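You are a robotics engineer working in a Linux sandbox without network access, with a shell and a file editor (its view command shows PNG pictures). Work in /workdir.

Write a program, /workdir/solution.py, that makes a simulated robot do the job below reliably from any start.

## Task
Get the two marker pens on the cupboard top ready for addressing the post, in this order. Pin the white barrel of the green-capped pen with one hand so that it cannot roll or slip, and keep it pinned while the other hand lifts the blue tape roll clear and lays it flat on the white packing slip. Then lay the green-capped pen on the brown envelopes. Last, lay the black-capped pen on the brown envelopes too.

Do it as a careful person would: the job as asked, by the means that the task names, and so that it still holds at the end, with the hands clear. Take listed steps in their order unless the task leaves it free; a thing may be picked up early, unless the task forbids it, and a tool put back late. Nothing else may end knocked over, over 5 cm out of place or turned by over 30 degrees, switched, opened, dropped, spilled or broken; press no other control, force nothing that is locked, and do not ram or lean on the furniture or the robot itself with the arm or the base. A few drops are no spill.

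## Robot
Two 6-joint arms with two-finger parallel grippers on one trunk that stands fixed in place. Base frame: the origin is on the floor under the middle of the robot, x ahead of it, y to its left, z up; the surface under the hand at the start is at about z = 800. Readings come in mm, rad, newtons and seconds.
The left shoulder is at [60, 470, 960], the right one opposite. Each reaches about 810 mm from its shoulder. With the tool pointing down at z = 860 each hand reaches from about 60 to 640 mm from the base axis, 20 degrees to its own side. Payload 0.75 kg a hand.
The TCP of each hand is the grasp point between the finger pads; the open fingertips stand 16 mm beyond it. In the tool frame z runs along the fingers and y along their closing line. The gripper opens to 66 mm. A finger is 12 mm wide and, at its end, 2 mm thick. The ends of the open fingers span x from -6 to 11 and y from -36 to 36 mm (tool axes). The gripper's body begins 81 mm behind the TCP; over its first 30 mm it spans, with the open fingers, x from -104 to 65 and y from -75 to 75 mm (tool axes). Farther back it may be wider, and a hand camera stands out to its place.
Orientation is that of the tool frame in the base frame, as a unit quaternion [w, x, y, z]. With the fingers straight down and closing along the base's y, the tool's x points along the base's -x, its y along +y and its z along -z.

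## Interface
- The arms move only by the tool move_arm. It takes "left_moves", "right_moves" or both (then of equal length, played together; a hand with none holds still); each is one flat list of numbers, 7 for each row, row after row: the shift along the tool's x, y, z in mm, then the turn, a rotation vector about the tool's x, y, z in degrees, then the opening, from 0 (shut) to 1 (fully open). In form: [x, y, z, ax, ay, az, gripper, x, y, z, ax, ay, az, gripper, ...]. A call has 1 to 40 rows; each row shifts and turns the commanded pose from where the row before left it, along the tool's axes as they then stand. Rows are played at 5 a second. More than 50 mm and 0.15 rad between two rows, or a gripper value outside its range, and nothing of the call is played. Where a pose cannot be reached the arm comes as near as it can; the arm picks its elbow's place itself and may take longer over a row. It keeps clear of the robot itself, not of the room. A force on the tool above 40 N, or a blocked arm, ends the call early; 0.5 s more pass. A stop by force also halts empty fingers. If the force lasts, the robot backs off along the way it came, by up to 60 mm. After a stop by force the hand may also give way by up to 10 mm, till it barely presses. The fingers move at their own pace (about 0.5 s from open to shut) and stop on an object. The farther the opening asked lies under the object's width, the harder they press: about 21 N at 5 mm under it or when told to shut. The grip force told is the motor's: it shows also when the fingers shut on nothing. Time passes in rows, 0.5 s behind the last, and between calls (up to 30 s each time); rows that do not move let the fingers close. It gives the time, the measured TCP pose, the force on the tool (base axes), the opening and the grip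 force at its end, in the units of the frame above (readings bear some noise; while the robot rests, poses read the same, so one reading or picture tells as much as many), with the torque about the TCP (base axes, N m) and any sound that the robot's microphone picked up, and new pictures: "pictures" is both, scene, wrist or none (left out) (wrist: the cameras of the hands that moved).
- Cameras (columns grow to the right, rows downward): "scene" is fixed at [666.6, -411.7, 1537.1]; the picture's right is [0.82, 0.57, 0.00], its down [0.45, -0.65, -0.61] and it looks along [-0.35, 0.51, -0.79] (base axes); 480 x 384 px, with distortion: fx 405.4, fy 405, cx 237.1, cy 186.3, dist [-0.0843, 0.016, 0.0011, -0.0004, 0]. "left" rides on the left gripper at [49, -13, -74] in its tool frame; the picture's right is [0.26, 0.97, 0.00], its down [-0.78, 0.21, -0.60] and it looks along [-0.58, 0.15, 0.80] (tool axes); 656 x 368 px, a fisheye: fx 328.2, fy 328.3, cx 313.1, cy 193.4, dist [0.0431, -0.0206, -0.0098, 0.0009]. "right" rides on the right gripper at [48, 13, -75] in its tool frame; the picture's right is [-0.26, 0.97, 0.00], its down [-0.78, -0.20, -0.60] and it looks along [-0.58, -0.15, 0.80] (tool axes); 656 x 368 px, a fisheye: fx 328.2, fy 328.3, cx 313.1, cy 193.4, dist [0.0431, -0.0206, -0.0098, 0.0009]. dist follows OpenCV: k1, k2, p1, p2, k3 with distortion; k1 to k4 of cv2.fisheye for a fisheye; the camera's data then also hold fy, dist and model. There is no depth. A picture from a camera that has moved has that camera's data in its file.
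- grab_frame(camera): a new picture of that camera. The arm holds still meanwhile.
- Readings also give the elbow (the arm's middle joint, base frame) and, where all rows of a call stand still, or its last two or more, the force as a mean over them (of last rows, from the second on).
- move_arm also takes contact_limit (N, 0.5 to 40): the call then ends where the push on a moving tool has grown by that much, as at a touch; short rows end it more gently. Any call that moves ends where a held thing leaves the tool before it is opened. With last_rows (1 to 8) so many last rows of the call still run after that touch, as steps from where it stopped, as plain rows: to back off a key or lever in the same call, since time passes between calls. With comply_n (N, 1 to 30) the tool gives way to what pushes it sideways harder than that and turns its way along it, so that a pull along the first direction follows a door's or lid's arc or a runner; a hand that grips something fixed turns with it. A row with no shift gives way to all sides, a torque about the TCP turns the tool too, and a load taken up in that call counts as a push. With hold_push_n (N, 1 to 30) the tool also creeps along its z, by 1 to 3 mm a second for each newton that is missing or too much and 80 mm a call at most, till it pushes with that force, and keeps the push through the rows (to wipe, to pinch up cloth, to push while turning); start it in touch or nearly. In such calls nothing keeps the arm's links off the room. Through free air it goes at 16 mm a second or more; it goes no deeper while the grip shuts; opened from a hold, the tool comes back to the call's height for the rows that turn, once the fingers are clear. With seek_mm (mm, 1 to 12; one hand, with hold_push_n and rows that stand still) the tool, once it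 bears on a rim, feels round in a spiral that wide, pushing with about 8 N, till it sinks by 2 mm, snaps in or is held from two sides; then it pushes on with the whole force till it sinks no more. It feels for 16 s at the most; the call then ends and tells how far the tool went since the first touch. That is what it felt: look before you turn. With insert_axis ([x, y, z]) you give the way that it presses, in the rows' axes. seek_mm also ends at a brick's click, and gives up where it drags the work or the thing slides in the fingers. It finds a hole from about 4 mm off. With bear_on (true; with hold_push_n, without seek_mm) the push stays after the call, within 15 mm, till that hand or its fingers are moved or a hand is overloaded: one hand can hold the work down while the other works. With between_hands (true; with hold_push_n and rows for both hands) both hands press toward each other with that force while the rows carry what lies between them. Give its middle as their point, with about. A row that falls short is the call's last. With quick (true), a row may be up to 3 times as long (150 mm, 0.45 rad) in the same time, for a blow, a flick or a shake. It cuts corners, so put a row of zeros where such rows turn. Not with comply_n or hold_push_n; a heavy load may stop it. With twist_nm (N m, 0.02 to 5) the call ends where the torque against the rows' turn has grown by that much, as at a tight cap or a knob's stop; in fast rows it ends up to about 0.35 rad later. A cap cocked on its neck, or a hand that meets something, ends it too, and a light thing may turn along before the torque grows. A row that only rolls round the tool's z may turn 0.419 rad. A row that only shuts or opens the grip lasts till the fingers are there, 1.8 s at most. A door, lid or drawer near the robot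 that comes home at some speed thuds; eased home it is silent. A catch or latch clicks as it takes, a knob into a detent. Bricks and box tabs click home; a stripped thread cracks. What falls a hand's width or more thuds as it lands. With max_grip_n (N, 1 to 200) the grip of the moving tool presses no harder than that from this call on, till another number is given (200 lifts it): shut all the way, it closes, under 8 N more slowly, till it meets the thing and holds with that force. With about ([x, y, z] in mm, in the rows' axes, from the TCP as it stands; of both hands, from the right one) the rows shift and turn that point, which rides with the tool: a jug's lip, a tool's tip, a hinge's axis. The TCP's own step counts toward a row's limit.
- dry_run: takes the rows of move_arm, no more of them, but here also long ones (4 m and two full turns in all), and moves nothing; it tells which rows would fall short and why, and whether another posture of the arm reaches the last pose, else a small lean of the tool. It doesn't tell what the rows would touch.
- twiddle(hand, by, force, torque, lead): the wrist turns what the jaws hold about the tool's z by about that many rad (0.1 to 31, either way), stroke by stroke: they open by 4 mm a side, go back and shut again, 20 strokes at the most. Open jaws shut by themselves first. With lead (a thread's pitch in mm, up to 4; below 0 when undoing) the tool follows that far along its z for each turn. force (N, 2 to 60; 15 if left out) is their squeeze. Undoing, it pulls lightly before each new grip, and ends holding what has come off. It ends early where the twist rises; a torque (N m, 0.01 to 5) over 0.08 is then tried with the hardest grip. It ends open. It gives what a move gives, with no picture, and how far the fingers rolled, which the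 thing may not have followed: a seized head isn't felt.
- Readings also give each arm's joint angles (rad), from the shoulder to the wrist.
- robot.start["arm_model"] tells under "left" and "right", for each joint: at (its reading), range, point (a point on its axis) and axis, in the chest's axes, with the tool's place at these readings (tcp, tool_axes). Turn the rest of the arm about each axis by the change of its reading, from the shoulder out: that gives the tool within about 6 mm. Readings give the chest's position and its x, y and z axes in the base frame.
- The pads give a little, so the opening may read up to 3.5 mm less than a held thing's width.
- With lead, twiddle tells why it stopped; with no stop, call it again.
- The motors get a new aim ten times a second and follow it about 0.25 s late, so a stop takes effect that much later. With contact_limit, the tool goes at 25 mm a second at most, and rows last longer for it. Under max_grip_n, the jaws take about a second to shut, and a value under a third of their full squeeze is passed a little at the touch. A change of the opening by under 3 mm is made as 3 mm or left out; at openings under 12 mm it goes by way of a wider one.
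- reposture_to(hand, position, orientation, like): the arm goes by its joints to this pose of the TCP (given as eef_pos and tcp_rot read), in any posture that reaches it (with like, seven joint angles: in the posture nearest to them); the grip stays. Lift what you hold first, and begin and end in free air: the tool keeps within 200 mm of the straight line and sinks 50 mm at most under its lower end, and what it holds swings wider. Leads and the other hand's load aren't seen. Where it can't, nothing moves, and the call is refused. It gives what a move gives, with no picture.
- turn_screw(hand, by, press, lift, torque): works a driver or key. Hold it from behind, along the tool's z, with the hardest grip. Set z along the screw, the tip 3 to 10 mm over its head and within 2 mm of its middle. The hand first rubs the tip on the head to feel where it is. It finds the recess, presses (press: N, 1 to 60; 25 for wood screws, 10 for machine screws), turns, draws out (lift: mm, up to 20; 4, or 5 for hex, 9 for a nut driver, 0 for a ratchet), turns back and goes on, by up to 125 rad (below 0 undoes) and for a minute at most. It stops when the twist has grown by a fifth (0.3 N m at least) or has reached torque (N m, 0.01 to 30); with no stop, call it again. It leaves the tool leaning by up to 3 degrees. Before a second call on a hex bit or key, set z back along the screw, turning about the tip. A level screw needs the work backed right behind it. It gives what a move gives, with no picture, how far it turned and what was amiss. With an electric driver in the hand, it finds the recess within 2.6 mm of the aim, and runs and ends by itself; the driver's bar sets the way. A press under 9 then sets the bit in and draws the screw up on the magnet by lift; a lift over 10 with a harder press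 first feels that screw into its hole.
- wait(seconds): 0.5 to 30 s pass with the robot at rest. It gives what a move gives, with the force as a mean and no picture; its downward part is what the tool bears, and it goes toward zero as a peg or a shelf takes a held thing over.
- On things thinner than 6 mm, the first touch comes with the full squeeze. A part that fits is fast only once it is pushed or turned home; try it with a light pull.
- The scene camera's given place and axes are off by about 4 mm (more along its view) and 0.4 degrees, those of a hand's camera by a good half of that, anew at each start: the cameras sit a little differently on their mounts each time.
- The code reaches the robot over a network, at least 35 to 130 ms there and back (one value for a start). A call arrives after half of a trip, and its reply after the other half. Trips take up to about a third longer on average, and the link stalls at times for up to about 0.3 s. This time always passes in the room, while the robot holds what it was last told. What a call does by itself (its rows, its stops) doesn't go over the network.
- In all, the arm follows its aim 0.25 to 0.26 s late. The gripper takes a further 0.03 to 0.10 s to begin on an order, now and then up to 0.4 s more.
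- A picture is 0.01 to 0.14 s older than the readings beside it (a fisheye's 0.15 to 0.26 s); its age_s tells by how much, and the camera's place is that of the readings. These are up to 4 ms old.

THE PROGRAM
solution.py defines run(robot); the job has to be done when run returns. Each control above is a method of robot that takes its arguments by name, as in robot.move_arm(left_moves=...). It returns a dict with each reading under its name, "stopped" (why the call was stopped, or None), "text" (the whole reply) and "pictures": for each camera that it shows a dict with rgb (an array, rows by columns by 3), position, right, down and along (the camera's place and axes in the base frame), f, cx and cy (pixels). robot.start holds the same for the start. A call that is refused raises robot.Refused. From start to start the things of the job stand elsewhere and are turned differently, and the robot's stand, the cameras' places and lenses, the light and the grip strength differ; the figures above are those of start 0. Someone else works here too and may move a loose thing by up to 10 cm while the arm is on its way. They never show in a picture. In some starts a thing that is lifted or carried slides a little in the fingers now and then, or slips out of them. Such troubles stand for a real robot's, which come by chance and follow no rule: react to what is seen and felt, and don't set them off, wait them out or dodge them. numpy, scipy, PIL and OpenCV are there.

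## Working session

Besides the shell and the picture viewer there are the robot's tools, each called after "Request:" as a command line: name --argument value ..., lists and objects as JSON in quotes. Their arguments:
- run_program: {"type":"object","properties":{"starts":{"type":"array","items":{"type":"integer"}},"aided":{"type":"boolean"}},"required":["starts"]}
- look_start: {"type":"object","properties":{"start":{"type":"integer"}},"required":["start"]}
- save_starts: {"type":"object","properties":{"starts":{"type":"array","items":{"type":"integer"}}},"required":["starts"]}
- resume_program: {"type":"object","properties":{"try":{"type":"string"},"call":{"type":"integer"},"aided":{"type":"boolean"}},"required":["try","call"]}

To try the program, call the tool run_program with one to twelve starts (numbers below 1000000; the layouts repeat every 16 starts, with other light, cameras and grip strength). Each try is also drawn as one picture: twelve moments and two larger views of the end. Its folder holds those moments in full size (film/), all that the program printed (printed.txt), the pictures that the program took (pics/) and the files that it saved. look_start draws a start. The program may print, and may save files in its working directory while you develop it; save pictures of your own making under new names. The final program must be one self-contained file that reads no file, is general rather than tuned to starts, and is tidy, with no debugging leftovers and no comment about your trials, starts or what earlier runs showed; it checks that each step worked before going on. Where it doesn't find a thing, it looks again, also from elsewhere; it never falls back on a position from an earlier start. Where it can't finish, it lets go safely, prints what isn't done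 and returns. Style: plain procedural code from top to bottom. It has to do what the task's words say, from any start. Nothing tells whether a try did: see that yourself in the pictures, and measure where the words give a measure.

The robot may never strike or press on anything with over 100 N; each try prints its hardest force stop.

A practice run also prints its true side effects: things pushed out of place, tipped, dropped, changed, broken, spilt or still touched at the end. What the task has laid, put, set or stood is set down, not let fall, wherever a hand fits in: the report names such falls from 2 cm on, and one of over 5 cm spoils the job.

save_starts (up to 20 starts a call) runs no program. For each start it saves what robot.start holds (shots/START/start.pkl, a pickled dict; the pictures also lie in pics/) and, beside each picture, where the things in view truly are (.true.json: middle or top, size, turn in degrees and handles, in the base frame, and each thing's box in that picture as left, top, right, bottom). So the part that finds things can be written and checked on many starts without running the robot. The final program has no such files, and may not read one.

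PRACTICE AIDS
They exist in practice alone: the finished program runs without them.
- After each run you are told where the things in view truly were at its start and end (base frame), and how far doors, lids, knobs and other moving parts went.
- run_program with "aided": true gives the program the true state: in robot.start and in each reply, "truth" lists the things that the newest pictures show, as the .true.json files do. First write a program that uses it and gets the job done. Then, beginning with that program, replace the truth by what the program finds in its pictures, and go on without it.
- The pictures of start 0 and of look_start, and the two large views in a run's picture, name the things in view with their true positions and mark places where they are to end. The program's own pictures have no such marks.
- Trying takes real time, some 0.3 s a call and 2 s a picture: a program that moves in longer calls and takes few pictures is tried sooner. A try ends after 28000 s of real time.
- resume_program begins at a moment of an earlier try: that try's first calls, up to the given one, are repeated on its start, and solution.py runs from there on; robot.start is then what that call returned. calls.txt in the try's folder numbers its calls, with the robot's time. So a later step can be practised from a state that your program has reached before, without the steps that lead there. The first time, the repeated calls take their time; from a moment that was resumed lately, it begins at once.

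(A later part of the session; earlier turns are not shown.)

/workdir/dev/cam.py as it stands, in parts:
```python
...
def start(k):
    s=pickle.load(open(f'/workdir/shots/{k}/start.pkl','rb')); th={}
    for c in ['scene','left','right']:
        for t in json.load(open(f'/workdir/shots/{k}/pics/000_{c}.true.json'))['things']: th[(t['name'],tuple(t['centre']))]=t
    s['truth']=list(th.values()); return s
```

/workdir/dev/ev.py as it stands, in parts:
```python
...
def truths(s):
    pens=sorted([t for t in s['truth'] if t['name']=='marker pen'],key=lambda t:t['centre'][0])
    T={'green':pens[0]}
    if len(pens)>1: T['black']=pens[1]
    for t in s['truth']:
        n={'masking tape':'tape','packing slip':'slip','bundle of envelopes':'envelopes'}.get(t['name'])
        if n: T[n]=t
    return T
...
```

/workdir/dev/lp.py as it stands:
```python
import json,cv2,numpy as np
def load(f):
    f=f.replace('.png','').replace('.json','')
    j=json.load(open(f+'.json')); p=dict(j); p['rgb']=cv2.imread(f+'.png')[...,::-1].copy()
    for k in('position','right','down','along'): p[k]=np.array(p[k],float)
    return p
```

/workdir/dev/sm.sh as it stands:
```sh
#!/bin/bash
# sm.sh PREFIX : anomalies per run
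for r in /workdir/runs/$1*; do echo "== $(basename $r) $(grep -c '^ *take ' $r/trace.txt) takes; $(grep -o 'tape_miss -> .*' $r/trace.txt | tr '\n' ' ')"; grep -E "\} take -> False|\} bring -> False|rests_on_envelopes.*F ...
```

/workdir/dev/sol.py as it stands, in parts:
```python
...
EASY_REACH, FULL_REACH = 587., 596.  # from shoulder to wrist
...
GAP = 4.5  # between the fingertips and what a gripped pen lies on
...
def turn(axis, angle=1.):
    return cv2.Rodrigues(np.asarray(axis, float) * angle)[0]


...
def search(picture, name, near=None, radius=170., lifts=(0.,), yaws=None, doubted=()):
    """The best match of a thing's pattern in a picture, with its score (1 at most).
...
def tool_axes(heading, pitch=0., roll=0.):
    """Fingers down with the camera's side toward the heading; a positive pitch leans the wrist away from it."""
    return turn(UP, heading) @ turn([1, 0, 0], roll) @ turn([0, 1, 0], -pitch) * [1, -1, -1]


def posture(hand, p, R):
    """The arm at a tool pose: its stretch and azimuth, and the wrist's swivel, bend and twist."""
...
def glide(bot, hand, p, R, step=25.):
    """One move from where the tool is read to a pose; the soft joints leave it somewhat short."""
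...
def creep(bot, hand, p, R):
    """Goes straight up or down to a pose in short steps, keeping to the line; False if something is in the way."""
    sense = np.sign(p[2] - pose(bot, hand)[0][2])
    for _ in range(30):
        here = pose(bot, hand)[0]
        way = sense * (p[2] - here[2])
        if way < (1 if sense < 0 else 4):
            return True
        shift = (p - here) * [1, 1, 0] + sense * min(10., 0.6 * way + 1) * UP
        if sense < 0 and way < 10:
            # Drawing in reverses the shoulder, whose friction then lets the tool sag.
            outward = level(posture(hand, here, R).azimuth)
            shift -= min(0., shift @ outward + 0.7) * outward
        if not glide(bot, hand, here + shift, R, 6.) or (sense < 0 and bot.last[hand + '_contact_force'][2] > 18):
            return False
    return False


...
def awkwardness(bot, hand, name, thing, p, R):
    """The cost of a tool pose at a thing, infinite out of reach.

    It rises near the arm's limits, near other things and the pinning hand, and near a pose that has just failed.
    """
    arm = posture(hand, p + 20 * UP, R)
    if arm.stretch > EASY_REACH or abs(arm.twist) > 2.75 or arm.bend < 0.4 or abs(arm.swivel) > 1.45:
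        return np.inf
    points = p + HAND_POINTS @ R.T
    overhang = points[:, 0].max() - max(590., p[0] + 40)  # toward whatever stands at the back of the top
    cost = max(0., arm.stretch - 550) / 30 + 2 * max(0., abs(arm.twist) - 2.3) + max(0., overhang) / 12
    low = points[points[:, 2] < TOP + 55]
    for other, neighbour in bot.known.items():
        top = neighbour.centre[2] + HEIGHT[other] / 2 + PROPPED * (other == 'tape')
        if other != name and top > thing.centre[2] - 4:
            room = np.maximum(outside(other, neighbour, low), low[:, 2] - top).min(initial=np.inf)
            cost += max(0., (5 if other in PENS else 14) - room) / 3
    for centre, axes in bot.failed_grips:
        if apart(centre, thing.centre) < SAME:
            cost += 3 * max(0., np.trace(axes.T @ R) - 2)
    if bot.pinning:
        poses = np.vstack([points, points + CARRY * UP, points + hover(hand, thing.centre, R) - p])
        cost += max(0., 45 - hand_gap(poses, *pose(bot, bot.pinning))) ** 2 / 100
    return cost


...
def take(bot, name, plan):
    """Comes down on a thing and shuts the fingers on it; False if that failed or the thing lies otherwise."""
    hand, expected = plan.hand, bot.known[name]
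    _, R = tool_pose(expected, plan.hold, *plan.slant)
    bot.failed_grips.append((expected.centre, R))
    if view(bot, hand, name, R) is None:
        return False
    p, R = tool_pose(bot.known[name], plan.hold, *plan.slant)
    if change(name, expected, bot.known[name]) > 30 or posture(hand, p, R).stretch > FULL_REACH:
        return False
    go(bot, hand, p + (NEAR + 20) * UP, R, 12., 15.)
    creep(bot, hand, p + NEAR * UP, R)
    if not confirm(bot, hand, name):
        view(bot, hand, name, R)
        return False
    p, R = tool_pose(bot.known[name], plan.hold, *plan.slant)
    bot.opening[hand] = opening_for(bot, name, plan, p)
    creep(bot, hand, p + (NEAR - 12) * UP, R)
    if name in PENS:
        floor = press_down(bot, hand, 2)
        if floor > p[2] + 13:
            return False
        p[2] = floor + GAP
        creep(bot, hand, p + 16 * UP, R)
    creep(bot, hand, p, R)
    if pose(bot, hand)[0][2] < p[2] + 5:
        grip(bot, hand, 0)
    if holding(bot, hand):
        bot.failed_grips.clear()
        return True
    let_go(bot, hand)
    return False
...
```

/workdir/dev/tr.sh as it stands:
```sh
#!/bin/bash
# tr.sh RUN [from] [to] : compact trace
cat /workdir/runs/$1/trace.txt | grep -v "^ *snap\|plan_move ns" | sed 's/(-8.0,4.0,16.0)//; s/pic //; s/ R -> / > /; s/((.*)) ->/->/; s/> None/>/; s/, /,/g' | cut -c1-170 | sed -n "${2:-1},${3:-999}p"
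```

```bash
cd /workdir; cp dev/sol.py dev/sol_v6.py
dev/sm.sh 018; grep -n -B6 -A6 STOP runs/018_start46/trace.txt | cut -c1-220
```

```text
== 018_start1001 4 takes; tape_miss -> 10.1  

== 018_start1008 6 takes; tape_miss -> 1.2  
 } take -> False |
== 018_start1010 5 takes; tape_miss -> 7.0  

== 018_start1021 6 takes; tape_miss -> 4.0  
 confirm left black -> False | } take -> False |
== 018_start1040 6 takes; tape_miss -> 0.0  
 STOP #60 stopped in row 1 (left hand): the held thing left | creep left [398,154,869] R -> False @[398.0,153.2,845.4] [0| find tape [398,153,800] {| } bring -> False | rests_on_envelopes black -> False |
== 018_start1041 8 takes; tape_miss -> 11.0  
 } take -> False | } take -> False | STOP #205 stopped in row 2 (left hand): the held thing left| creep left [603,64,868] R -> False @[601.2,65.5,829.9] [279| find black [601,66,800] {| } bring -> False |
== 018_start1056 9 takes; tape_miss -> 0.3  
 } take -> False | } take -> False | } take -> False | STOP #246 stopped in row 1 (left hand): the held thing left| creep left [618,12,863] R -> False @[617.0,12.3,833.6] [125| find black [617,12,800] {| } bring -> False |
== 018_start1078 4 takes; tape_miss -> 0.6  

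== 018_start219 6 takes; tape_miss -> 7.6  
 confirm right green -> False | } take -> False |
== 018_start25 4 takes; tape_miss -> 13.3  

== 018_start46 5 takes; tape_miss -> 17.4  
 } take -> False | STOP #191 stopped in row 1 (right hand): the force on the t| creep right [567,-14,836] R -> False @[565.3,-14.3,829.4] [| STOP #199 stopped in row 1 (right hand): the force on the t| creep right [567,-14,866] R -> False @[563.7,-16.9,822.9] [|
== 018_start53 4 takes; tape_miss -> 10.0  

164-   snap right -> pic  #180
165-   search pic black [577, -17, 809] 22.0 [-10, 0, 10] (5.8) -> <[575, -15, 809] y333 s0.92> 
166-   fit pic black <[575, -15, 809] y333 s0.92> -> <[577, -14, 806] y334 a0.88> 
167-  confirm right black -> True 
168-  creep right [567, -14, 836] R -> True @[563.4, -13.0, 830.5] [354, 36, 6] F[8, 11, 3] w54.5 t252 #183
169-  press_down right 2 -> 815.7 @[564.6, -11.2, 815.7] [354, 37, 6] F[4, 7, 8] w54.8 t261 #185
170:   STOP #191 stopped in row 1 (right hand): the force on the tool passed its limit at 40 N (the readings are from after the stop); the commanded pose is now the measured one
171-  creep right [567, -14, 836] R -> False @[565.3, -14.3, 829.4] [354, 36, 6] F[-11, -12, -2] w54.5 t267 #191
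172-  creep right [567, -14, 820] R -> True @[566.5, -14.1, 819.4] [354, 36, 6] F[-23, -25, 3] w54.5 t270 #194
173-  grip right 0 -> None @[566.9, -14.0, 819.9] [354, 36, 6] F[-19, -22, 2] w15.5 t271 #195
174- } take -> True 
175- bring black [right off0 turn0 pitch36 slant[20, 6] <[488, -108, 823] y356>] envelopes {
176:   STOP #199 stopped in row 1 (right hand): the force on the tool passed its limit at 40 N (the readings are from after the stop); the commanded pose is now the measured one
177-  creep right [567, -14, 866] R -> False @[563.7, -16.9, 822.9] [353, 35, 5] F[-19, -22, 0] w15.5 t275 #199
178-  carry right [479, -107, 866] R -> True @[478.5, -107.5, 870.1] [356, 36, 0] F[11, 14, -6] w15.5 t280 #203
179-  has_moved envelopes {
180-   snap scene -> pic  #204
181-   search pic envelopes [496, -125, 807] 28.0 yaws=[3, 3, 3, 3, 3] -> <[496, -125, 807] y176 s0.72> 
182-   search pic envelopes [486, -132, 807] 130.0 (0.0) doubted=() -> <[496, -126, 807] y176 s0.72> 
```

```bash
cd /workdir; for r in 46 1056 1041 1008; do echo == $r; dev/tr.sh 018_start$r | awk '/^lay_pen black/{f=1} f' | grep "take\|fit black\|^ *search black.*170\|bring\|STOP\|plan_move\|grip .* 0 " | grep -v "fit.*809\] y.*s0.*22" | sed 's/^ *//; s/<\[/[/g; s/fit black.*->/fit/' | cut -c1-130; done; grep "find black" -A1 runs/018_start{46,1056,1041,1008}/trace.txt | grep -c .
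```

```text
== 46
plan_move right black -> (6.3,[right off0 turn0 pitch36 slant[20,6] [488,-108,823] y356>])  (1s)
plan_move left black -> (4.6,[left off-15 turn0 pitch36 slant[0,0] [404,2,809] y0>])  (1s)
plan_move right black -> (6.1,[right off0 turn0 pitch36 slant[20,6] [404,2,809] y0>])  (1s)
take black [right off0 turn0 pitch36 slant[20,6] [488,-108,823] y356>] {
search black [570,-11,809] 170.0  doubted=() -> [576,-19,813] y332 s0.98> 
fit [577,-17,806] y333 a0.88> 
fit [577,-14,806] y334 a0.88> 
STOP #191 stopped in row 1 (right hand): the force on the tool passed its limit at 40 N (the readings are from after the stop); th
grip right 0 -> @[566.9,-14.0,819.9] [354,36,6] F[-19,-22,2] w15.5 t271 #195
} take -> True 
bring black [right off0 turn0 pitch36 slant[20,6] [488,-108,823] y356>] envelopes {
STOP #199 stopped in row 1 (right hand): the force on the tool passed its limit at 40 N (the readings are from after the stop); th
} bring -> True 
fit [491,-107,818] y355 a0.77> 
== 1056
plan_move right black -> (10.5,[right off-15 turn180 pitch-30 slant[-20,12] [426,-101,823] y356>])  (1s)
plan_move left black -> (11.0,[left off45 turn0 pitch-46 slant[20,-6] [396,35,809] y100>])  (1s)
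plan_move right black -> (9.6,[right off-15 turn0 pitch29 slant[-20,-12] [396,35,809] y100>])  (1s)
take black [right off-15 turn180 pitch-30 slant[-20,12] [426,-101,823] y356>] {
search black [615,-58,809] 170.0  doubted=() -> [607,-64,825] y100 s0.93> 
fit [618,-47,811] y101 a0.66> 
fit [620,-44,810] y102 a0.74> 
grip right 0 -> @[616.2,-65.1,832.0] [263,-30,12] F[-29,-16,0] w0.0 t261 #197
} take -> False 
plan_move right black -> (13.9,[right off-30 turn0 pitch36 slant[-30,-6] [426,-101,823] y356>])  (1s)
plan_move left black -> (10.4,[left off45 turn0 pitch-46 slant[10,-6] [396,35,809] y100>])  (1s)
plan_move right black -> (12.1,[right off-30 turn0 pitch29 slant[-30,-12] [396,35,809] y100>])  (1s)
take black [right off-30 turn0 pitch36 slant[-30,-6] [426,-101,823] y356>] {
search black [620,-44,809] 170.0  doubted=() -> [646,-42,813] y116 s0.70> 
fit [647,-41,807] y117 a0.58> 
} take -> False 
plan_move right black -> (inf,None)  (1s)
plan_move left black -> (9.7,[left off55 turn0 pitch-46 slant[10,0] [396,0,809] y180>])  (1s)
plan_move right black -> (inf,None)  (1s)
take black [left off55 turn0 pitch-46 slant[10,0] [396,0,809] y180>] {
search black [647,-41,809] 170.0  doubted=() -> [639,-39,813] y116 s0.87> 
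fit [651,-48,802] y116 a0.72> 
fit [644,-45,803] y115 a0.80> 
grip left 0 -> @[617.5,11.5,816.6] [125,-46,0] F[-22,13,5] w16.7 t334 #240
} take -> True 
bring black [left off55 turn0 pitch-46 slant[10,0] [396,0,809] y180>] {
STOP #246 stopped in row 1 (left hand): the held thing left the tool; the commanded pose is now the measured one
} bring -> False 
plan_move right black -> (inf,None)  (1s)
plan_move left black -> (10.4,[left off55 turn0 pitch-46 slant[10,-6] [396,0,809] y180>])  (1s)
plan_move right black -> (inf,None)  (1s)
take black [left off55 turn0 pitch-46 slant[10,-6] [396,0,809] y180>] {
search black [658,-46,809] 170.0  doubted=() -> [656,-36,813] y128 s0.91> 
fit [668,-41,802] y127 a0.80> 
fit [660,-39,801] y126 a0.85> 
grip left 0 -> @[619.4,10.1,819.8] [136,-45,-6] F[-18,16,3] w16.3 t388 #277
} take -> True 
bring black [left off55 turn0 pitch-46 slant[10,-6] [396,0,809] y180>] {
} bring -> True 
plan_move right black -> (0.9,[right off0 turn180 pitch10 slant[0,0] [426,-101,823] y176>])  (0s)
take black [right off0 turn180 pitch10 slant[0,0] [426,-101,823] y176>] {
search black [396,0,809] 170.0  doubted=() -> [392,-6,813] y184 s0.97> 
fit [391,-3,802] y183 a0.76> 
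fit [393,-4,806] y182 a0.72> 
grip right 0 -> @[388.4,-4.6,820.0] [362,10,0] F[-8,-13,2] w15.6 t472 #338
} take -> True 
bring black [right off0 turn180 pitch10 slant[0,0] [426,-101,823] y176>] envelopes {
} bring -> True 
fit [421,-100,819] y177 a0.47> 
== 1041
plan_move right black -> (17.6,[right off55 turn0 pitch-39 slant[-30,6] [508,-142,823] y184>])  (1s)
plan_move left black -> (8.5,[left off0 turn0 pitch29 slant[10,12] [448,49,809] y260>])  (1s)
plan_move right black -> (14.9,[right off55 turn0 pitch-39 slant[-30,6] [448,49,809] y200>])  (1s)
take black [left off0 turn0 pitch29 slant[10,12] [448,49,809] y260>] {
search black [603,52,809] 170.0  doubted=() -> [611,56,813] y268 s0.98> 
fit [613,56,805] y269 a0.90> 
fit [605,57,802] y269 a0.89> 
grip left 0 -> @[602.7,64.2,822.5] [279,29,12] F[16,-8,6] w14.4 t291 #203
} take -> True 
bring black [left off0 turn0 pitch29 slant[10,12] [448,49,809] y260>] {
STOP #205 stopped in row 2 (left hand): the held thing left the tool; the commanded pose is now the measured one
} bring -> False 
plan_move right black -> (22.2,[right off45 turn0 pitch-46 slant[-30,6] [493,-143,823] y184>])  (1s)
plan_move left black -> (8.4,[left off0 turn0 pitch36 slant[20,6] [448,49,809] y260>])  (1s)
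plan_move right black -> (18.9,[right off45 turn0 pitch-46 slant[-30,6] [448,49,809] y200>])  (1s)
take black [left off0 turn0 pitch36 slant[20,6] [448,49,809] y260>] {
search black [615,51,809] 170.0  doubted=() -> [621,57,813] y272 s0.95> 
fit [620,56,803] y274 a0.86> 
fit [613,56,803] y273 a0.88> 
grip left 0 -> @[607.4,64.6,819.0] [293,36,6] F[-7,4,4] w15.1 t346 #235
} take -> True 
bring black [left off0 turn0 pitch36 slant[20,6] [448,49,809] y260>] {
} bring -> True 
plan_move right black -> (6.9,[right off0 turn0 pitch-30 slant[0,0] [508,-142,823] y184>])  (1s)
plan_move left black -> (2.1,[left off0 turn0 pitch10 slant[0,0] [448,49,809] y260>])  (0s)
plan_move right black -> (3.7,[right off15 turn180 pitch29 slant[0,0] [448,49,809] y260>])  (1s)
take black [right off0 turn0 pitch-30 slant[0,0] [508,-142,823] y184>] {
search black [448,49,809] 170.0  doubted=() -> [446,47,813] y264 s0.93> 
fit [447,47,806] y264 a0.78> 
fit [451,45,805] y265 a0.76> 
grip right 0 -> @[450.8,40.7,822.0] [265,-30,0] F[-13,-13,4] w15.5 t435 #296
} take -> True 
bring black [right off0 turn0 pitch-30 slant[0,0] [508,-142,823] y184>] envelopes {
} bring -> True 
fit [508,-134,806] y186 a0.83> 
== 1008
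plan_move right black -> (11.5,[right off-15 turn180 pitch-30 slant[-20,12] [422,-100,823] y356>])  (1s)
plan_move left black -> (10.5,[left off30 turn0 pitch-46 slant[20,-6] [395,38,809] y100>])  (1s)
plan_move right black -> (9.6,[right off-15 turn0 pitch29 slant[-20,-12] [395,38,809] y100>])  (1s)
take black [right off-15 turn180 pitch-30 slant[-20,12] [422,-100,823] y356>] {
search black [611,-52,809] 170.0  doubted=() -> [621,-50,813] y100 s0.84> 
fit [622,-46,806] y102 a0.50> 
} take -> False 
plan_move right black -> (14.6,[right off0 turn0 pitch36 slant[-30,-12] [422,-100,823] y356>])  (1s)
plan_move left black -> (10.8,[left off45 turn0 pitch-46 slant[10,-6] [395,3,809] y180>])  (1s)
plan_move right black -> (12.7,[right off-45 turn0 pitch29 slant[-30,-12] [395,38,809] y80>])  (2s)
take black [left off45 turn0 pitch-46 slant[10,-6] [395,3,809] y180>] {
search black [622,-46,809] 170.0  doubted=() -> [608,-34,813] y100 s0.83> 
fit [614,-43,806] y101 a0.66> 
fit [612,-39,807] y101 a0.71> 
grip left 0 -> @[597.9,13.1,820.7] [111,-46,-6] F[-15,8,3] w19.2 t281 #204
} take -> True 
bring black [left off45 turn0 pitch-46 slant[10,-6] [395,3,809] y180>] {
} bring -> True 
plan_move right black -> (1.7,[right off0 turn180 pitch20 slant[0,0] [422,-100,823] y176>])  (0s)
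take black [right off0 turn180 pitch20 slant[0,0] [422,-100,823] y176>] {
search black [395,3,809] 170.0  doubted=() -> [403,-1,813] y180 s0.93> 
fit [403,-2,805] y181 a0.71> 
fit [407,-3,804] y181 a0.77> 
grip right 0 -> @[401.3,-2.3,819.7] [361,20,0] F[-10,-18,2] w15.8 t366 #264
} take -> True 
bring black [right off0 turn180 pitch20 slant[0,0] [422,-100,823] y176>] envelopes {
} bring -> True 
fit [418,-98,818] y176 a0.50> 
17
```

```bash
cd /workdir/dev; cat > gs.py <<'E'
import re,glob,os,sys,numpy as np,sol as S
rows=[]
for r in sorted(glob.glob('../runs/0*')):
    if not os.path.exists(r+'/trace.txt') or r.split('/')[2][:3]<(sys.argv[1] if len(sys.argv)>1 else '009'): continue
    cur=None
    for l in open(r+'/trace.txt'):
        m=re.match(r' *take (\w+) \[(\w+) off(-?\d+) turn(-?\d+) pitch(-?\d+) slant\[(-?\d+), (-?\d+)\]',l)
        if m: cur=dict(run=r.split('/')[2].replace('_start',':'),name=m[1],hand=m[2],off=int(m[3]),pitch=int(m[5]),skew=int(m[6]),roll=int(m[7]),res='',w=None,floor=None,z=None,st=0,F=0,pin=False); rows.append(cur); inb=False; intake=True
        if not cur: continue
        m=re.search(r'@(\[.*?\]) (\[.*?\]) F(\[.*?\]) w([\d.]+)',l)
        if intake and 'press_down' in l: cur['floor']=float(re.search(r'-> ([\d.]+)',l)[1])
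        if intake and re.match(r' *grip \w+ 0 ',l):
            p=np.array(eval(m[1])); cur['w']=float(m[4]); cur['z']=p[2]; cur['st']=S.posture(cur['hand'],p,S.tool_axes(*np.radians(eval(m[2])))).stretch
        if m and intake: cur['F']=max(cur['F'],np.linalg.norm(eval(m[3])))
        if '} take' in l: intake=False; cur['res']='ok' if 'True' in l else 'MISS' if cur['floor'] or cur['w'] is not None else 'replan'
        if 'STOP' in l and 'held thing' in l: cur['res']+=' SLIP'+re.search(r'row \d+',l)[0]
        if 'STOP' in l and 'force' in l: cur['res']+=' FORCE'
        if '} bring -> False' in l: cur['res']+=' lost'
P=[r for r in rows if r['name']!='tape' and r['res']!='replan']
print(len(P),'pen grips',sum(r['res']=='ok' for r in P),'clean;',sum(r['res']=='replan' for r in rows),'replans')
for r in rows:
    if r['res']!='replan' and (r['res']!='ok' or (r['name']!='tape' and (abs(r['roll'])>6 or abs(r['pitch'])>38 or abs(r['skew'])>15 and 1 or abs(r['off'])>44))): print(f"{r['run']:9}{r['name'][0]}{r['hand'][0]} o{r['off']:<4}p{r['pitch']:<4}s{r['skew']:<4}r{r['roll']:<4} floor {r['floor']} z {r['z']} w {r['w']} st {r['st']:.0f} F{r['F']:.0f} {r['res']}")
for a,b in[(0,540),(540,560),(560,575),(575,583),(583,590),(590,610)]:
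    f=[r['F'] for r in P if a<r['st']<=b]; print(a,b,len(f),np.percentile(f,[50,100]).round() if f else '')
E
python gs.py
```

```text
178 pen grips 168 clean; 35 replans
009:0    br o-15 p-30 s-20 r6    floor 825.0 z 827.5 w 15.6 st 584 F32 ok
009:10   br o0   p-39 s0   r6    floor 823.2 z 828.0 w 15.2 st 594 F37 ok
009:10   gr o-30 p0   s0   r12   floor 825.5 z 828.9 w 15.6 st 461 F16 ok
009:12   tl o47  p0   s90  r0    floor None z 820.5 w 17.4 st 454 F21 ok lost
009:12   br o-30 p10  s0   r0    floor 814.2 z 817.1 w 15.7 st 530 F15 ok SLIProw 3 lost
010:102  br o-55 p29  s0   r0    floor 831.6 z 833.6 w 15.8 st 477 F13 ok
010:104  bl o0   p-46 s0   r0    floor 818.6 z 822.4 w 16.4 st 561 F24 ok SLIProw 2 lost
010:106  br o-55 p-20 s10  r6    floor 822.2 z 826.1 w 15.5 st 584 F32 ok
011:128  br o0   p-39 s-30 r6    floor 824.6 z 829.4 w 15.3 st 589 F26 ok
011:131  br o0   p10  s0   r0    floor 818.2 z 822.6 w 15.6 st 545 F21 ok SLIProw 7 lost
011:135  br o45  p-30 s-10 r6    floor 820.2 z 824.4 w 19.2 st 577 F31 ok
011:140  br o-15 p10  s0   r0    floor 813.8 z 815.9 w 15.6 st 553 F22 ok SLIProw 1 lost
011:141  tl o47  p0   s90  r0    floor None z 827.2 w 17.3 st 452 F23 ok SLIProw 7 lost
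013:208  br o0   p-39 s-30 r6    floor 824.5 z 830.2 w 15.6 st 590 F32 ok
013:209  bl o0   p29  s20  r6    floor 814.1 z 817.8 w 15.2 st 589 F31 ok
013:210  bl o0   p29  s20  r6    floor 822.9 z 825.5 w 15.6 st 577 F34 ok
013:211  bl o-15 p29  s0   r0    floor 815.7 z 821.6 w 15.5 st 561 F30 ok SLIProw 7 lost
013:212  br o45  p-30 s10  r0    floor 819.6 z 820.4 w 19.4 st 585 F35 ok
013:214  br o0   p29  s0   r-6   floor 814.9 z 816.9 w 15.7 st 544 F26 ok SLIProw 40 lost
013:214  br o15  p36  s20  r6    floor 826.5 z 829.6 w 15.7 st 588 F25 ok
013:215  br o45  p-30 s-10 r6    floor 820.4 z 821.8 w 18.7 st 576 F36 ok
013:217  br o-15 p36  s20  r6    floor 816.3 z 821.3 w 15.4 st 582 F29 ok
013:218  br o0   p-39 s0   r6    floor 823.2 z 828.3 w 15.7 st 595 F34 ok
018:1001 br o-45 p36  s10  r6    floor 816.6 z 818.9 w 15.8 st 571 F29 ok
018:1008 bl o45  p-46 s10  r-6   floor 816.4 z 820.7 w 19.2 st 575 F17 ok
018:1040 tl o47  p0   s90  r0    floor None z 822.8 w 17.4 st 454 F23 ok SLIProw 1 lost
018:1040 br o-15 p-39 s-20 r6    floor 825.5 z 828.6 w 15.3 st 596 F33 ok
018:1041 bl o0   p29  s10  r12   floor 817.1 z 822.5 w 14.4 st 585 F36 ok SLIProw 2 lost
018:1041 bl o0   p36  s20  r6    floor 813.2 z 819.0 w 15.1 st 573 F29 ok
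018:1056 br o-15 p-30 s-20 r12   floor 826.7 z 832.0 w 0.0 st 597 F34 MISS
018:1056 bl o55  p-46 s10  r0    floor 813.6 z 816.6 w 16.7 st 585 F34 ok SLIProw 1 lost
018:1056 bl o55  p-46 s10  r-6   floor 816.3 z 819.8 w 16.3 st 582 F34 ok
018:25   br o-45 p36  s10  r6    floor 816.4 z 820.4 w 15.4 st 568 F35 ok
018:46   br o0   p36  s20  r6    floor 815.7 z 819.9 w 15.5 st 596 F34 ok FORCE
0 540 71 [19. 38.]
540 560 31 [24. 30.]
560 575 37 [29. 36.]
575 583 15 [31. 36.]
583 590 14 [33. 37.]
590 610 10 [34. 39.]
```

```bash
cd /workdir/dev; python - <<'E'
s=open('sol.py').read()
def rep(a,b):
    global s
    assert s.count(a)==1,a
    s=s.replace(a,b)
rep('''        if not glide(bot, hand, here + shift, R, 6.) or (sense < 0 and bot.last[hand + '_contact_force'][2] > 18):
            return False
''','''        free = glide(bot, hand, here + shift, R, 6.) and bot.last[hand + '_contact_force'][2] < 18
        if sense < 0 and not free:
            return False
''')
rep('''    cost = max(0., arm.stretch - 550) / 30 + 2 * max(0., abs(arm.twist) - 2.3) + max(0., overhang) / 12
''','''    cost = max(0., (arm.stretch - 550) / 30, (arm.stretch - 570) / 6)
    cost += 2 * max(0., abs(arm.twist) - 2.3) + max(0., overhang) / 12
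''')
rep("posture(hand, p, R).stretch > FULL_REACH:","posture(hand, p, R).stretch > EASY_REACH + 5:")
rep('''        p[2] = floor + GAP
''','''        p[2] = floor + max(1., GAP - abs(R[2, 1]) * bot.opening[hand] / 2)  # the lower finger rises as it shuts
''')
open('sol.py','w').write(s)
E
time python fake.py | cut -c1-220; python fake.py 0 64 | grep -v "^([0-9]*, [0-9]*) [a-z]*->[^[]*\[[^]]*\] [-0-9]* n[0-9]* [0-9]*s [^{[]*$" | cut -c1-330
```

```text
(0, None)  n150 4s gR(p20 s0 r0 o34 d526 t2.3 tL(p-3 s0 r-11 o45 d440 t2.3>1.9)>2.3) gR(p20 s-0 r0 o2 d554 t2.4>0.7 m39) bR(p-39 s30 r6 o44 d572 t-1.1>1.8 m33)  
(1, None)  n193 6s gR(p30 s0 r0 o34 d570 t2.2 tL(p-5 s0 r-9 o45 d443 t2.2>1.7)>2.2) gR(p-39 s10 r0 o2 d565 t-0.8>1.5 m39) bL(p36 s-20 r6 o1 d570 t-2.2>-1.6) bR(p-30 s0 r0 o2 d563 t-0.7>1.1 m33)  {'table': (15.06, 124)}
(2, None)  n185 5s gR(p20 s-0 r0 o34 d526 t2.3 tL(p-3 s0 r-11 o45 d440 t2.3>2.1)>2.3) gR(p-20 s0 r0 o2 d558 t-0.8>0.9 m39) bL(p29 s-20 r6 o14 d568 t-2.0>-2.2) bR(p10 s-0 r0 o1 d559 t2.2>0.6 m33)  
(3, None)  n191 4s gR(p20 s-0 r0 o34 d526 t2.3 tL(p-3 s0 r11 o45 d461 t-0.3>-0.2)>2.3) gR(p-20 s0 r0 o2 d558 t-0.8>0.9 m39) bL(p29 s0 r0 o13 d565 t2.3>1.7) bR(p10 s0 r0 o1 d535 t-2.1>-2.4 m33)  
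(4, None)  n191 4s gR(p20 s0 r0 o34 d526 t2.3 tL(p-3 s0 r-11 o45 d440 t2.3>2.2)>2.3) gR(p-20 s0 r0 o2 d558 t-0.8>0.4 m39) bL(p29 s10 r-6 o1 d573 t1.8>1.8) bR(p-10 s0 r0 o1 d539 t1.0>0.4 m33)  
(5, None)  n144 1s gR(p20 s0 r0 o34 d489 t2.2 tL(p-3 s0 r-11 o45 d474 t2.2>2.3)>2.2) gR(p10 s-0 r0 o1 d544 t2.4>0.7 m39) bR(p29 s0 r0 o2 d570 t-2.6>-1.7 m33)  
(6, None)  n148 2s gR(p20 s0 r0 o34 d489 t2.2 tL(p-3 s0 r-11 o45 d474 t2.2>1.2)>2.2) gR(p-10 s-0 r0 o1 d547 t-0.7>0.7 m39) bR(p-30 s0 r6 o1 d543 t-0.6>1.3 m33)  
(7, None)  n148 5s gR(p20 s0 r0 o34 d526 t2.3 tL(p-3 s0 r-11 o45 d440 t2.3>1.2)>2.3) gR(p-20 s0 r0 o2 d558 t-0.8>1.0 m39) bR(p-30 s10 r0 o53 d571 t-0.4>1.4 m33)  
(8, None)  n187 4s gR(p20 s-0 r0 o34 d526 t2.3 tL(p-3 s0 r-11 o45 d440 t2.3>2.2)>2.3) gR(p-20 s0 r0 o2 d558 t-0.8>1.0 m39) bL(p36 s-10 r0 o28 d573 t2.5>1.8) bR(p10 s-0 r-0 o1 d548 t-1.7>-2.3 m33)  {'table': (15.88, 118)}
(9, None)  n146 5s gR(p20 s0 r-0 o34 d465 t1.9 tL(p10 s0 r-11 o45 d564 t2.2>2.1)>1.9) gR(p-20 s0 r0 o2 d488 t-1.2>0.3 m39) bR(p36 s-10 r6 o44 d575 t-2.1>-1.7 m33)  {'twist': (0.14, 144), 'table': (15.06, 117)}
(10, None)  n148 5s gR(p20 s0 r-0 o34 d465 t1.9 tL(p10 s0 r-11 o45 d564 t2.2>2.0)>1.9) gR(p-20 s0 r0 o2 d488 t-1.2>0.3 m39) bR(p-39 s10 r6 o1 d572 t-0.4>1.5 m33)  
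(11, None)  n189 8s gR(p20 s0 r0 o34 d489 t2.2 tL(p-3 s0 r-11 o45 d474 t2.2>2.2)>2.2) gR(p20 s0 r0 o2 d516 t2.2>2.3 m39) bL(p-30 s0 r0 o2 d533 t0.7>0.1) bR(p20 s0 r0 o2 d500 t1.6>2.2 m33)  
(12, None)  n191 25s gR(p20 s-0 r-0 o34 d526 t2.3 tL(p-3 s0 r11 o45 d462 t-0.3>-0.2)>2.3) gR(p20 s-0 r-0 o2 d554 t2.4>1.7 m32) bL(p29 s10 r0 o2 d572 t2.1>2.2) bR(p20 s10 r0 o2 d548 t1.2>1.8 m39)  
(13, None)  n193 5s gR(p20 s0 r0 o34 d526 t2.3 tL(p-3 s0 r11 o45 d462 t-0.3>0.1)>2.3) gR(p-20 s0 r0 o2 d558 t-0.8>0.8 m39) bL(p10 s0 r6 o1 d554 t-1.9>-2.2) bR(p-20 s0 r0 o2 d551 t-0.6>0.9 m33)  
(14, None)  n189 4s gR(p20 s-0 r0 o34 d526 t2.3 tL(p-3 s0 r-11 o45 d440 t2.3>2.0)>2.3) gR(p-20 s-0 r0 o2 d558 t-0.8>1.0 m39) bL(p36 s-0 r0 o13 d569 t2.5>1.5) bR(p20 s0 r0 o2 d545 t-1.9>-2.1 m33)  {'table': (15.88, 120)}
(15, None)  n191 5s gR(p30 s0 r0 o34 d570 t2.2 tL(p-5 s0 r-9 o45 d443 t2.2>1.4)>2.2) gR(p-39 s10 r0 o2 d565 t-0.8>1.5 m39) bL(p29 s10 r-6 o1 d575 t2.1>1.9) bR(p29 s-10 r0 o2 d553 t-2.1>-2.0 m33)  
(0, 1) black->[671.  40.] 122 n193 3s gR(p20 s-0 r0 o2 d554 t2.4>0.7 m39) bL(p-46 s-10 r0 o27 d575 t0.6>-1.9) bR(p20 s0 r0 o2 d546 t-1.9>-1.9 m33)  {'table': (20.13, 124)}
(1, 2) envelopes->[ 564. -136.] -19 n194 7s gR(p-30 s10 r0 o28 d567 t-0.7>1.4 m39) bL(p36 s-20 r6 o1 d570 t-2.2>-1.7) bR(p29 s0 r0 o2 d536 t2.3>-1.9 m33)  {'table': (15.06, 124)}
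(9, 10) envelopes->[ 553. -319.] -185 n146 8s gR(p10 s0 r0 o14 d571 t-0.7>-2.7 m39) bR(p36 s-10 r6 o44 d575 t-2.1>-1.7 m33)  {'table': (15.06, 117)}
(12, 13) envelopes->[ 633. -153.] 90 n191 24s gR(p29 s0 r0 o2 d529 t2.2>1.8 m28) bL(p29 s10 r0 o2 d572 t2.1>1.8) bR(p-30 s0 r0 o13 d493 t1.5>-1.4 m29)  {'bottl': (19.9, 175)}
(14, 15) envelopes->[ 572. -160.] 179 n190 8s gR(p29 s-0 r0 o2 d529 t2.2>-2.2 m39) bL(p36 s-0 r0 o13 d569 t2.5>1.8) bR(p29 s0 r0 o2 d534 t-1.5>-2.2 m33)  {'table': (15.88, 121)}
(1, 18) envelopes->[599. -95.] 19 n193 10s gR(p-39 s10 r0 o2 d565 t-0.8>0.6 m39) bL(p36 s-20 r6 o1 d570 t-2.2>-1.8) bR(p-39 s0 r0 o2 d490 t-1.3>0.7 m33)  {'table': (15.06, 124)}
(4, 21) black->[611.  27.] -169 n191 4s gR(p-20 s0 r0 o2 d558 t-0.8>0.4 m39) bL(p36 s20 r-6 o29 d573 t2.2>1.6) bR(p-10 s-0 r0 o1 d539 t1.0>0.4 m33)  {'table': (15.06, 122)}
(8, 25) slip->[536. 266.] 40 n187 4s gR(p20 s-0 r0 o34 d526 t2.3 tL(p-3 s0 r-11 o45 d440 t2.3>2.3)>2.3) gR(p-20 s0 r0 o2 d558 t-0.8>1.0 m39) bL(p36 s-10 r0 o28 d573 t2.5>1.8) bR(p10 s0 r-0 o1 d548 t-1.7>-2.3 m33)  {'table': (15.88, 118)}
(9, 26) envelopes->[ 555. -263.] -159 n147 13s gR(p29 s-0 r0 o2 d467 t1.7>2.7 m38) bR(p29 s-20 r6 o44 d582 t-2.5>-2.4 m32)  {'twist': (-0.08, 144)}
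(14, 31) slip->[552. 235.] -150 n189 5s gR(p20 s-0 r0 o34 d526 t2.3 tL(p-3 s0 r-11 o45 d440 t2.3>1.9)>2.3) gR(p-20 s-0 r0 o2 d558 t-0.8>1.0 m39) bL(p36 s-0 r0 o13 d569 t2.5>1.5) bR(p20 s0 r0 o2 d545 t-1.9>-2.1 m33)  {'table': (15.88, 120)}
(2, 35) black->[674. 118.] -78 n185 4s gR(p-20 s0 r0 o2 d558 t-0.8>0.9 m39) bL(p36 s-20 r6 o29 d571 t-2.3>-1.9) bR(p10 s-0 r0 o1 d559 t2.2>0.6 m33)  {'table': (15.06, 116)}
(3, 36) black->[643.  50.] -11 n191 4s gR(p-20 s0 r0 o2 d558 t-0.8>0.9 m39) bL(p36 s0 r0 o43 d567 t2.3>1.7) bR(p10 s-0 r-0 o1 d548 t-1.7>-2.4 m33)  {'table': (15.88, 122)}
(4, 37) black->[665. 144.] -141 n191 5s gR(p-20 s0 r0 o2 d558 t-0.8>0.4 m39) bL(p36 s30 r-6 o1 d579 t2.1>1.6) bR(p-10 s0 r0 o1 d539 t1.0>0.4 m33)  {'table': (15.06, 122)}
(5, 38) black->[677. -33.] -147 n142 3s gR(p10 s-0 r0 o1 d544 t2.4>0.7 m39) bR(p-46 s0 r0 o42 d560 t0.1>2.1 m33)  {'table': (20.13, 115)}
(8, 41) slip->[589. 284.] 61 n187 5s gR(p20 s-0 r0 o34 d526 t2.3 tL(p-3 s0 r-11 o45 d440 t2.3>2.3)>2.3) gR(p-20 s0 r0 o2 d558 t-0.8>1.0 m39) bL(p36 s-10 r0 o28 d573 t2.5>1.8) bR(p10 s-0 r-0 o1 d548 t-1.7>-2.3 m33)  {'table': (15.88, 118)}
(9, 42) black->[ 616. -169.] -34 n146 4s gR(p-20 s0 r0 o2 d488 t-1.2>0.3 m39) bR(p20 s-10 r6 o1 d574 t-2.0>-2.7 m33)  {'twist': (0.12, 143)}
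(12, 45) envelopes->[ 602. -162.] 115 n171 91s gR(p29 s0 r0 o2 d529 t2.2>-1.2 m28) ['Stopped: the black-capped pen could not be reached or set down on the envelopes.', 'Not done: lay the black-capped pen on the envelopes.'] 
(14, 47) black->[625.  45.] -12 n189 4s gR(p-20 s-0 r0 o2 d558 t-0.8>1.0 m39) bL(p36 s-0 r0 o28 d569 t2.3>1.5) bR(p20 s0 r0 o2 d545 t-1.9>-2.1 m33)  {'table': (15.88, 120)}
(15, 48) black->[681.  64.] 19 n191 5s gR(p-39 s10 r0 o2 d565 t-0.8>1.5 m39) bL(p-46 s20 r6 o54 d582 t-1.2>-1.8) bR(p29 s-10 r0 o2 d553 t-2.1>-2.0 m33)  {'table': (20.02, 122)}
(0, 49) black->[701. -35.] 114 n173 28s gR(p20 s-0 r0 o2 d554 t2.4>0.7 m39) ['Stopped: the black-capped pen could not be reached or set down on the envelopes.', 'Not done: lay the black-capped pen on the envelopes.'] 
(1, 50) envelopes->[ 589. -103.] -22 n150 14s gR(p-46 s10 r0 o3 d548 t-1.1>1.6 m39) bR(p-39 s20 r12 o55 d583 t-0.8>1.7 m32)  {'table': (20.13, 84), 'bulk': (4.92, 121)}
(5, 54) black->[648. -19.] -158 n144 3s gR(p10 s-0 r0 o1 d544 t2.4>0.7 m39) bR(p36 s10 r6 o54 d569 t-2.3>-1.3 m33)  {'table': (15.06, 115)}
(7, 56) black->[591.  88.] -101 n148 5s gR(p-20 s0 r0 o2 d558 t-0.8>1.0 m39) bR(p-46 s20 r6 o44 d582 t-0.5>1.8 m33)  {'table': (20.02, 119)}
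(8, 57) black->[668. -33.] 142 n187 4s gR(p-20 s0 r0 o2 d558 t-0.8>1.0 m39) bL(p-46 s-0 r0 o52 d583 t-0.1>-1.8) bR(p10 s0 r0 o1 d548 t-1.7>-2.3 m33)  {'table': (20.13, 118)}
(9, 58) slip->[451. 245.] -33 n146 6s gR(p20 s0 r-0 o34 d465 t1.9 tL(p10 s0 r-11 o45 d564 t2.2>2.2)>1.9) gR(p-20 s0 r0 o2 d488 t-1.2>0.3 m39) bR(p36 s-10 r6 o44 d575 t-2.1>-1.7 m33)  {'twist': (0.14, 144), 'table': (15.06, 117)}
(12, 61) black->[656. 170.] -136 n191 24s gR(p20 s-0 r-0 o2 d554 t2.4>1.7 m32) bL(p36 s20 r-6 o1 d579 t1.8>2.0) bR(p20 s10 r0 o2 d549 t1.2>1.8 m39)  {'table': (15.06, 122)}
real	0m48.735s
user	1m30.449s
sys	0m0.195s
```

```bash
cd /workdir/dev; sed -i 's|(arm.stretch - 570) / 6)|(arm.stretch - 574) / 7)|; s|stretch > EASY_REACH + 5:|stretch > EASY_REACH + 6:|' sol.py; python - <<'E'
from cam import start
from ev import truths
import numpy as np
for k in range(16):
    T=truths(start(k)); g=np.array(T['green']['centre']); off=g-[400,39,809]
    print(k,'off',off[:2].round(),*[f"{n[:3]} {(np.array(T[n]['centre'])-off)[:2].round()} {T[n]['yaw']:5.0f} |" for n in('envelopes','slip','black')], 'dR env %.0f'%np.hypot(T['envelopes']['centre'][0]-60,T['envelopes']['centre'][1]+470),'dL slip %.0f'%np.hypot(T['slip']['centre'][0]-60,T['slip']['centre'][1]-470), 'black %.0f'%min(np.hypot(T['black']['centre'][0]-60,T['black']['centre'][1]-s) for s in(470,-470)))
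E
```

```text
0 off [0. 0.] env [ 429. -128.]    -7 | sli [554. 229.]     1 | bla [619. -43.]   101 | dR env 503 dL slip 550 black 703
1 off [50. 50.] env [ 460. -150.]     0 | sli [507. 331.]   127 | bla [552.   5.]   -91 | dR env 583 dL slip 505 black 683
2 off [0. 0.] env [ 445. -166.]     2 | sli [476. 228.]   -49 | bla [604.  99.]   -98 | dR env 491 dL slip 481 black 658
3 off [0. 0.] env [ 456. -165.]     3 | sli [432. 218.]   -31 | bla [573.  52.]    -7 | dR env 500 dL slip 449 black 662
4 off [0. 0.] env [ 472. -137.]    24 | sli [462. 258.]   117 | bla [591. 105.]  -150 | dR env 530 dL slip 454 black 644
5 off [  0. -50.] env [ 434. -136.]   172 | sli [528. 209.]  -152 | bla [584.  -9.]  -162 | dR env 470 dL slip 562 black 666
6 off [  0. -50.] env [ 485. -138.]   177 | sli [566. 325.]    83 | bla [544.   6.]  -116 | dR env 510 dL slip 542 black 645
7 off [0. 0.] env [ 506. -128.]   174 | sli [568. 284.]    74 | bla [549.  60.]  -111 | dR env 562 dL slip 541 black 638
8 off [0. 0.] env [ 436. -144.]   180 | sli [533. 216.]    46 | bla [600.  -5.]   149 | dR env 498 dL slip 537 black 713
9 off [  50. -150.] env [ 450. -141.]  -169 | sli [413. 302.]   -20 | bla [657. -22.]   -21 | dR env 475 dL slip 513 black 712
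10 off [  50. -150.] env [ 449. -153.]  -171 | sli [503. 366.]   107 | bla [629.  17.]    51 | dR env 470 dL slip 555 black 705
11 off [  0. -50.] env [536. -91.]  -108 | sli [521. 302.]    67 | bla [534. 110.]   -63 | dR env 579 dL slip 510 black 627
12 off [0. 0.] env [ 557. -100.]   101 | sli [415. 260.]   153 | bla [601. 124.]  -159 | dR env 620 dL slip 412 black 642
13 off [0. 0.] env [ 501. -139.]     3 | sli [404. 377.]    35 | bla [517. 103.]    76 | dR env 551 dL slip 356 black 586
14 off [0. 0.] env [ 489. -127.]   176 | sli [552. 288.]  -149 | bla [570. -10.]   -24 | dR env 549 dL slip 525 black 687
15 off [50. 50.] env [ 460. -150.]     0 | sli [520. 351.]  -101 | bla [551.  34.]    15 | dR env 583 dL slip 515 black 665
```

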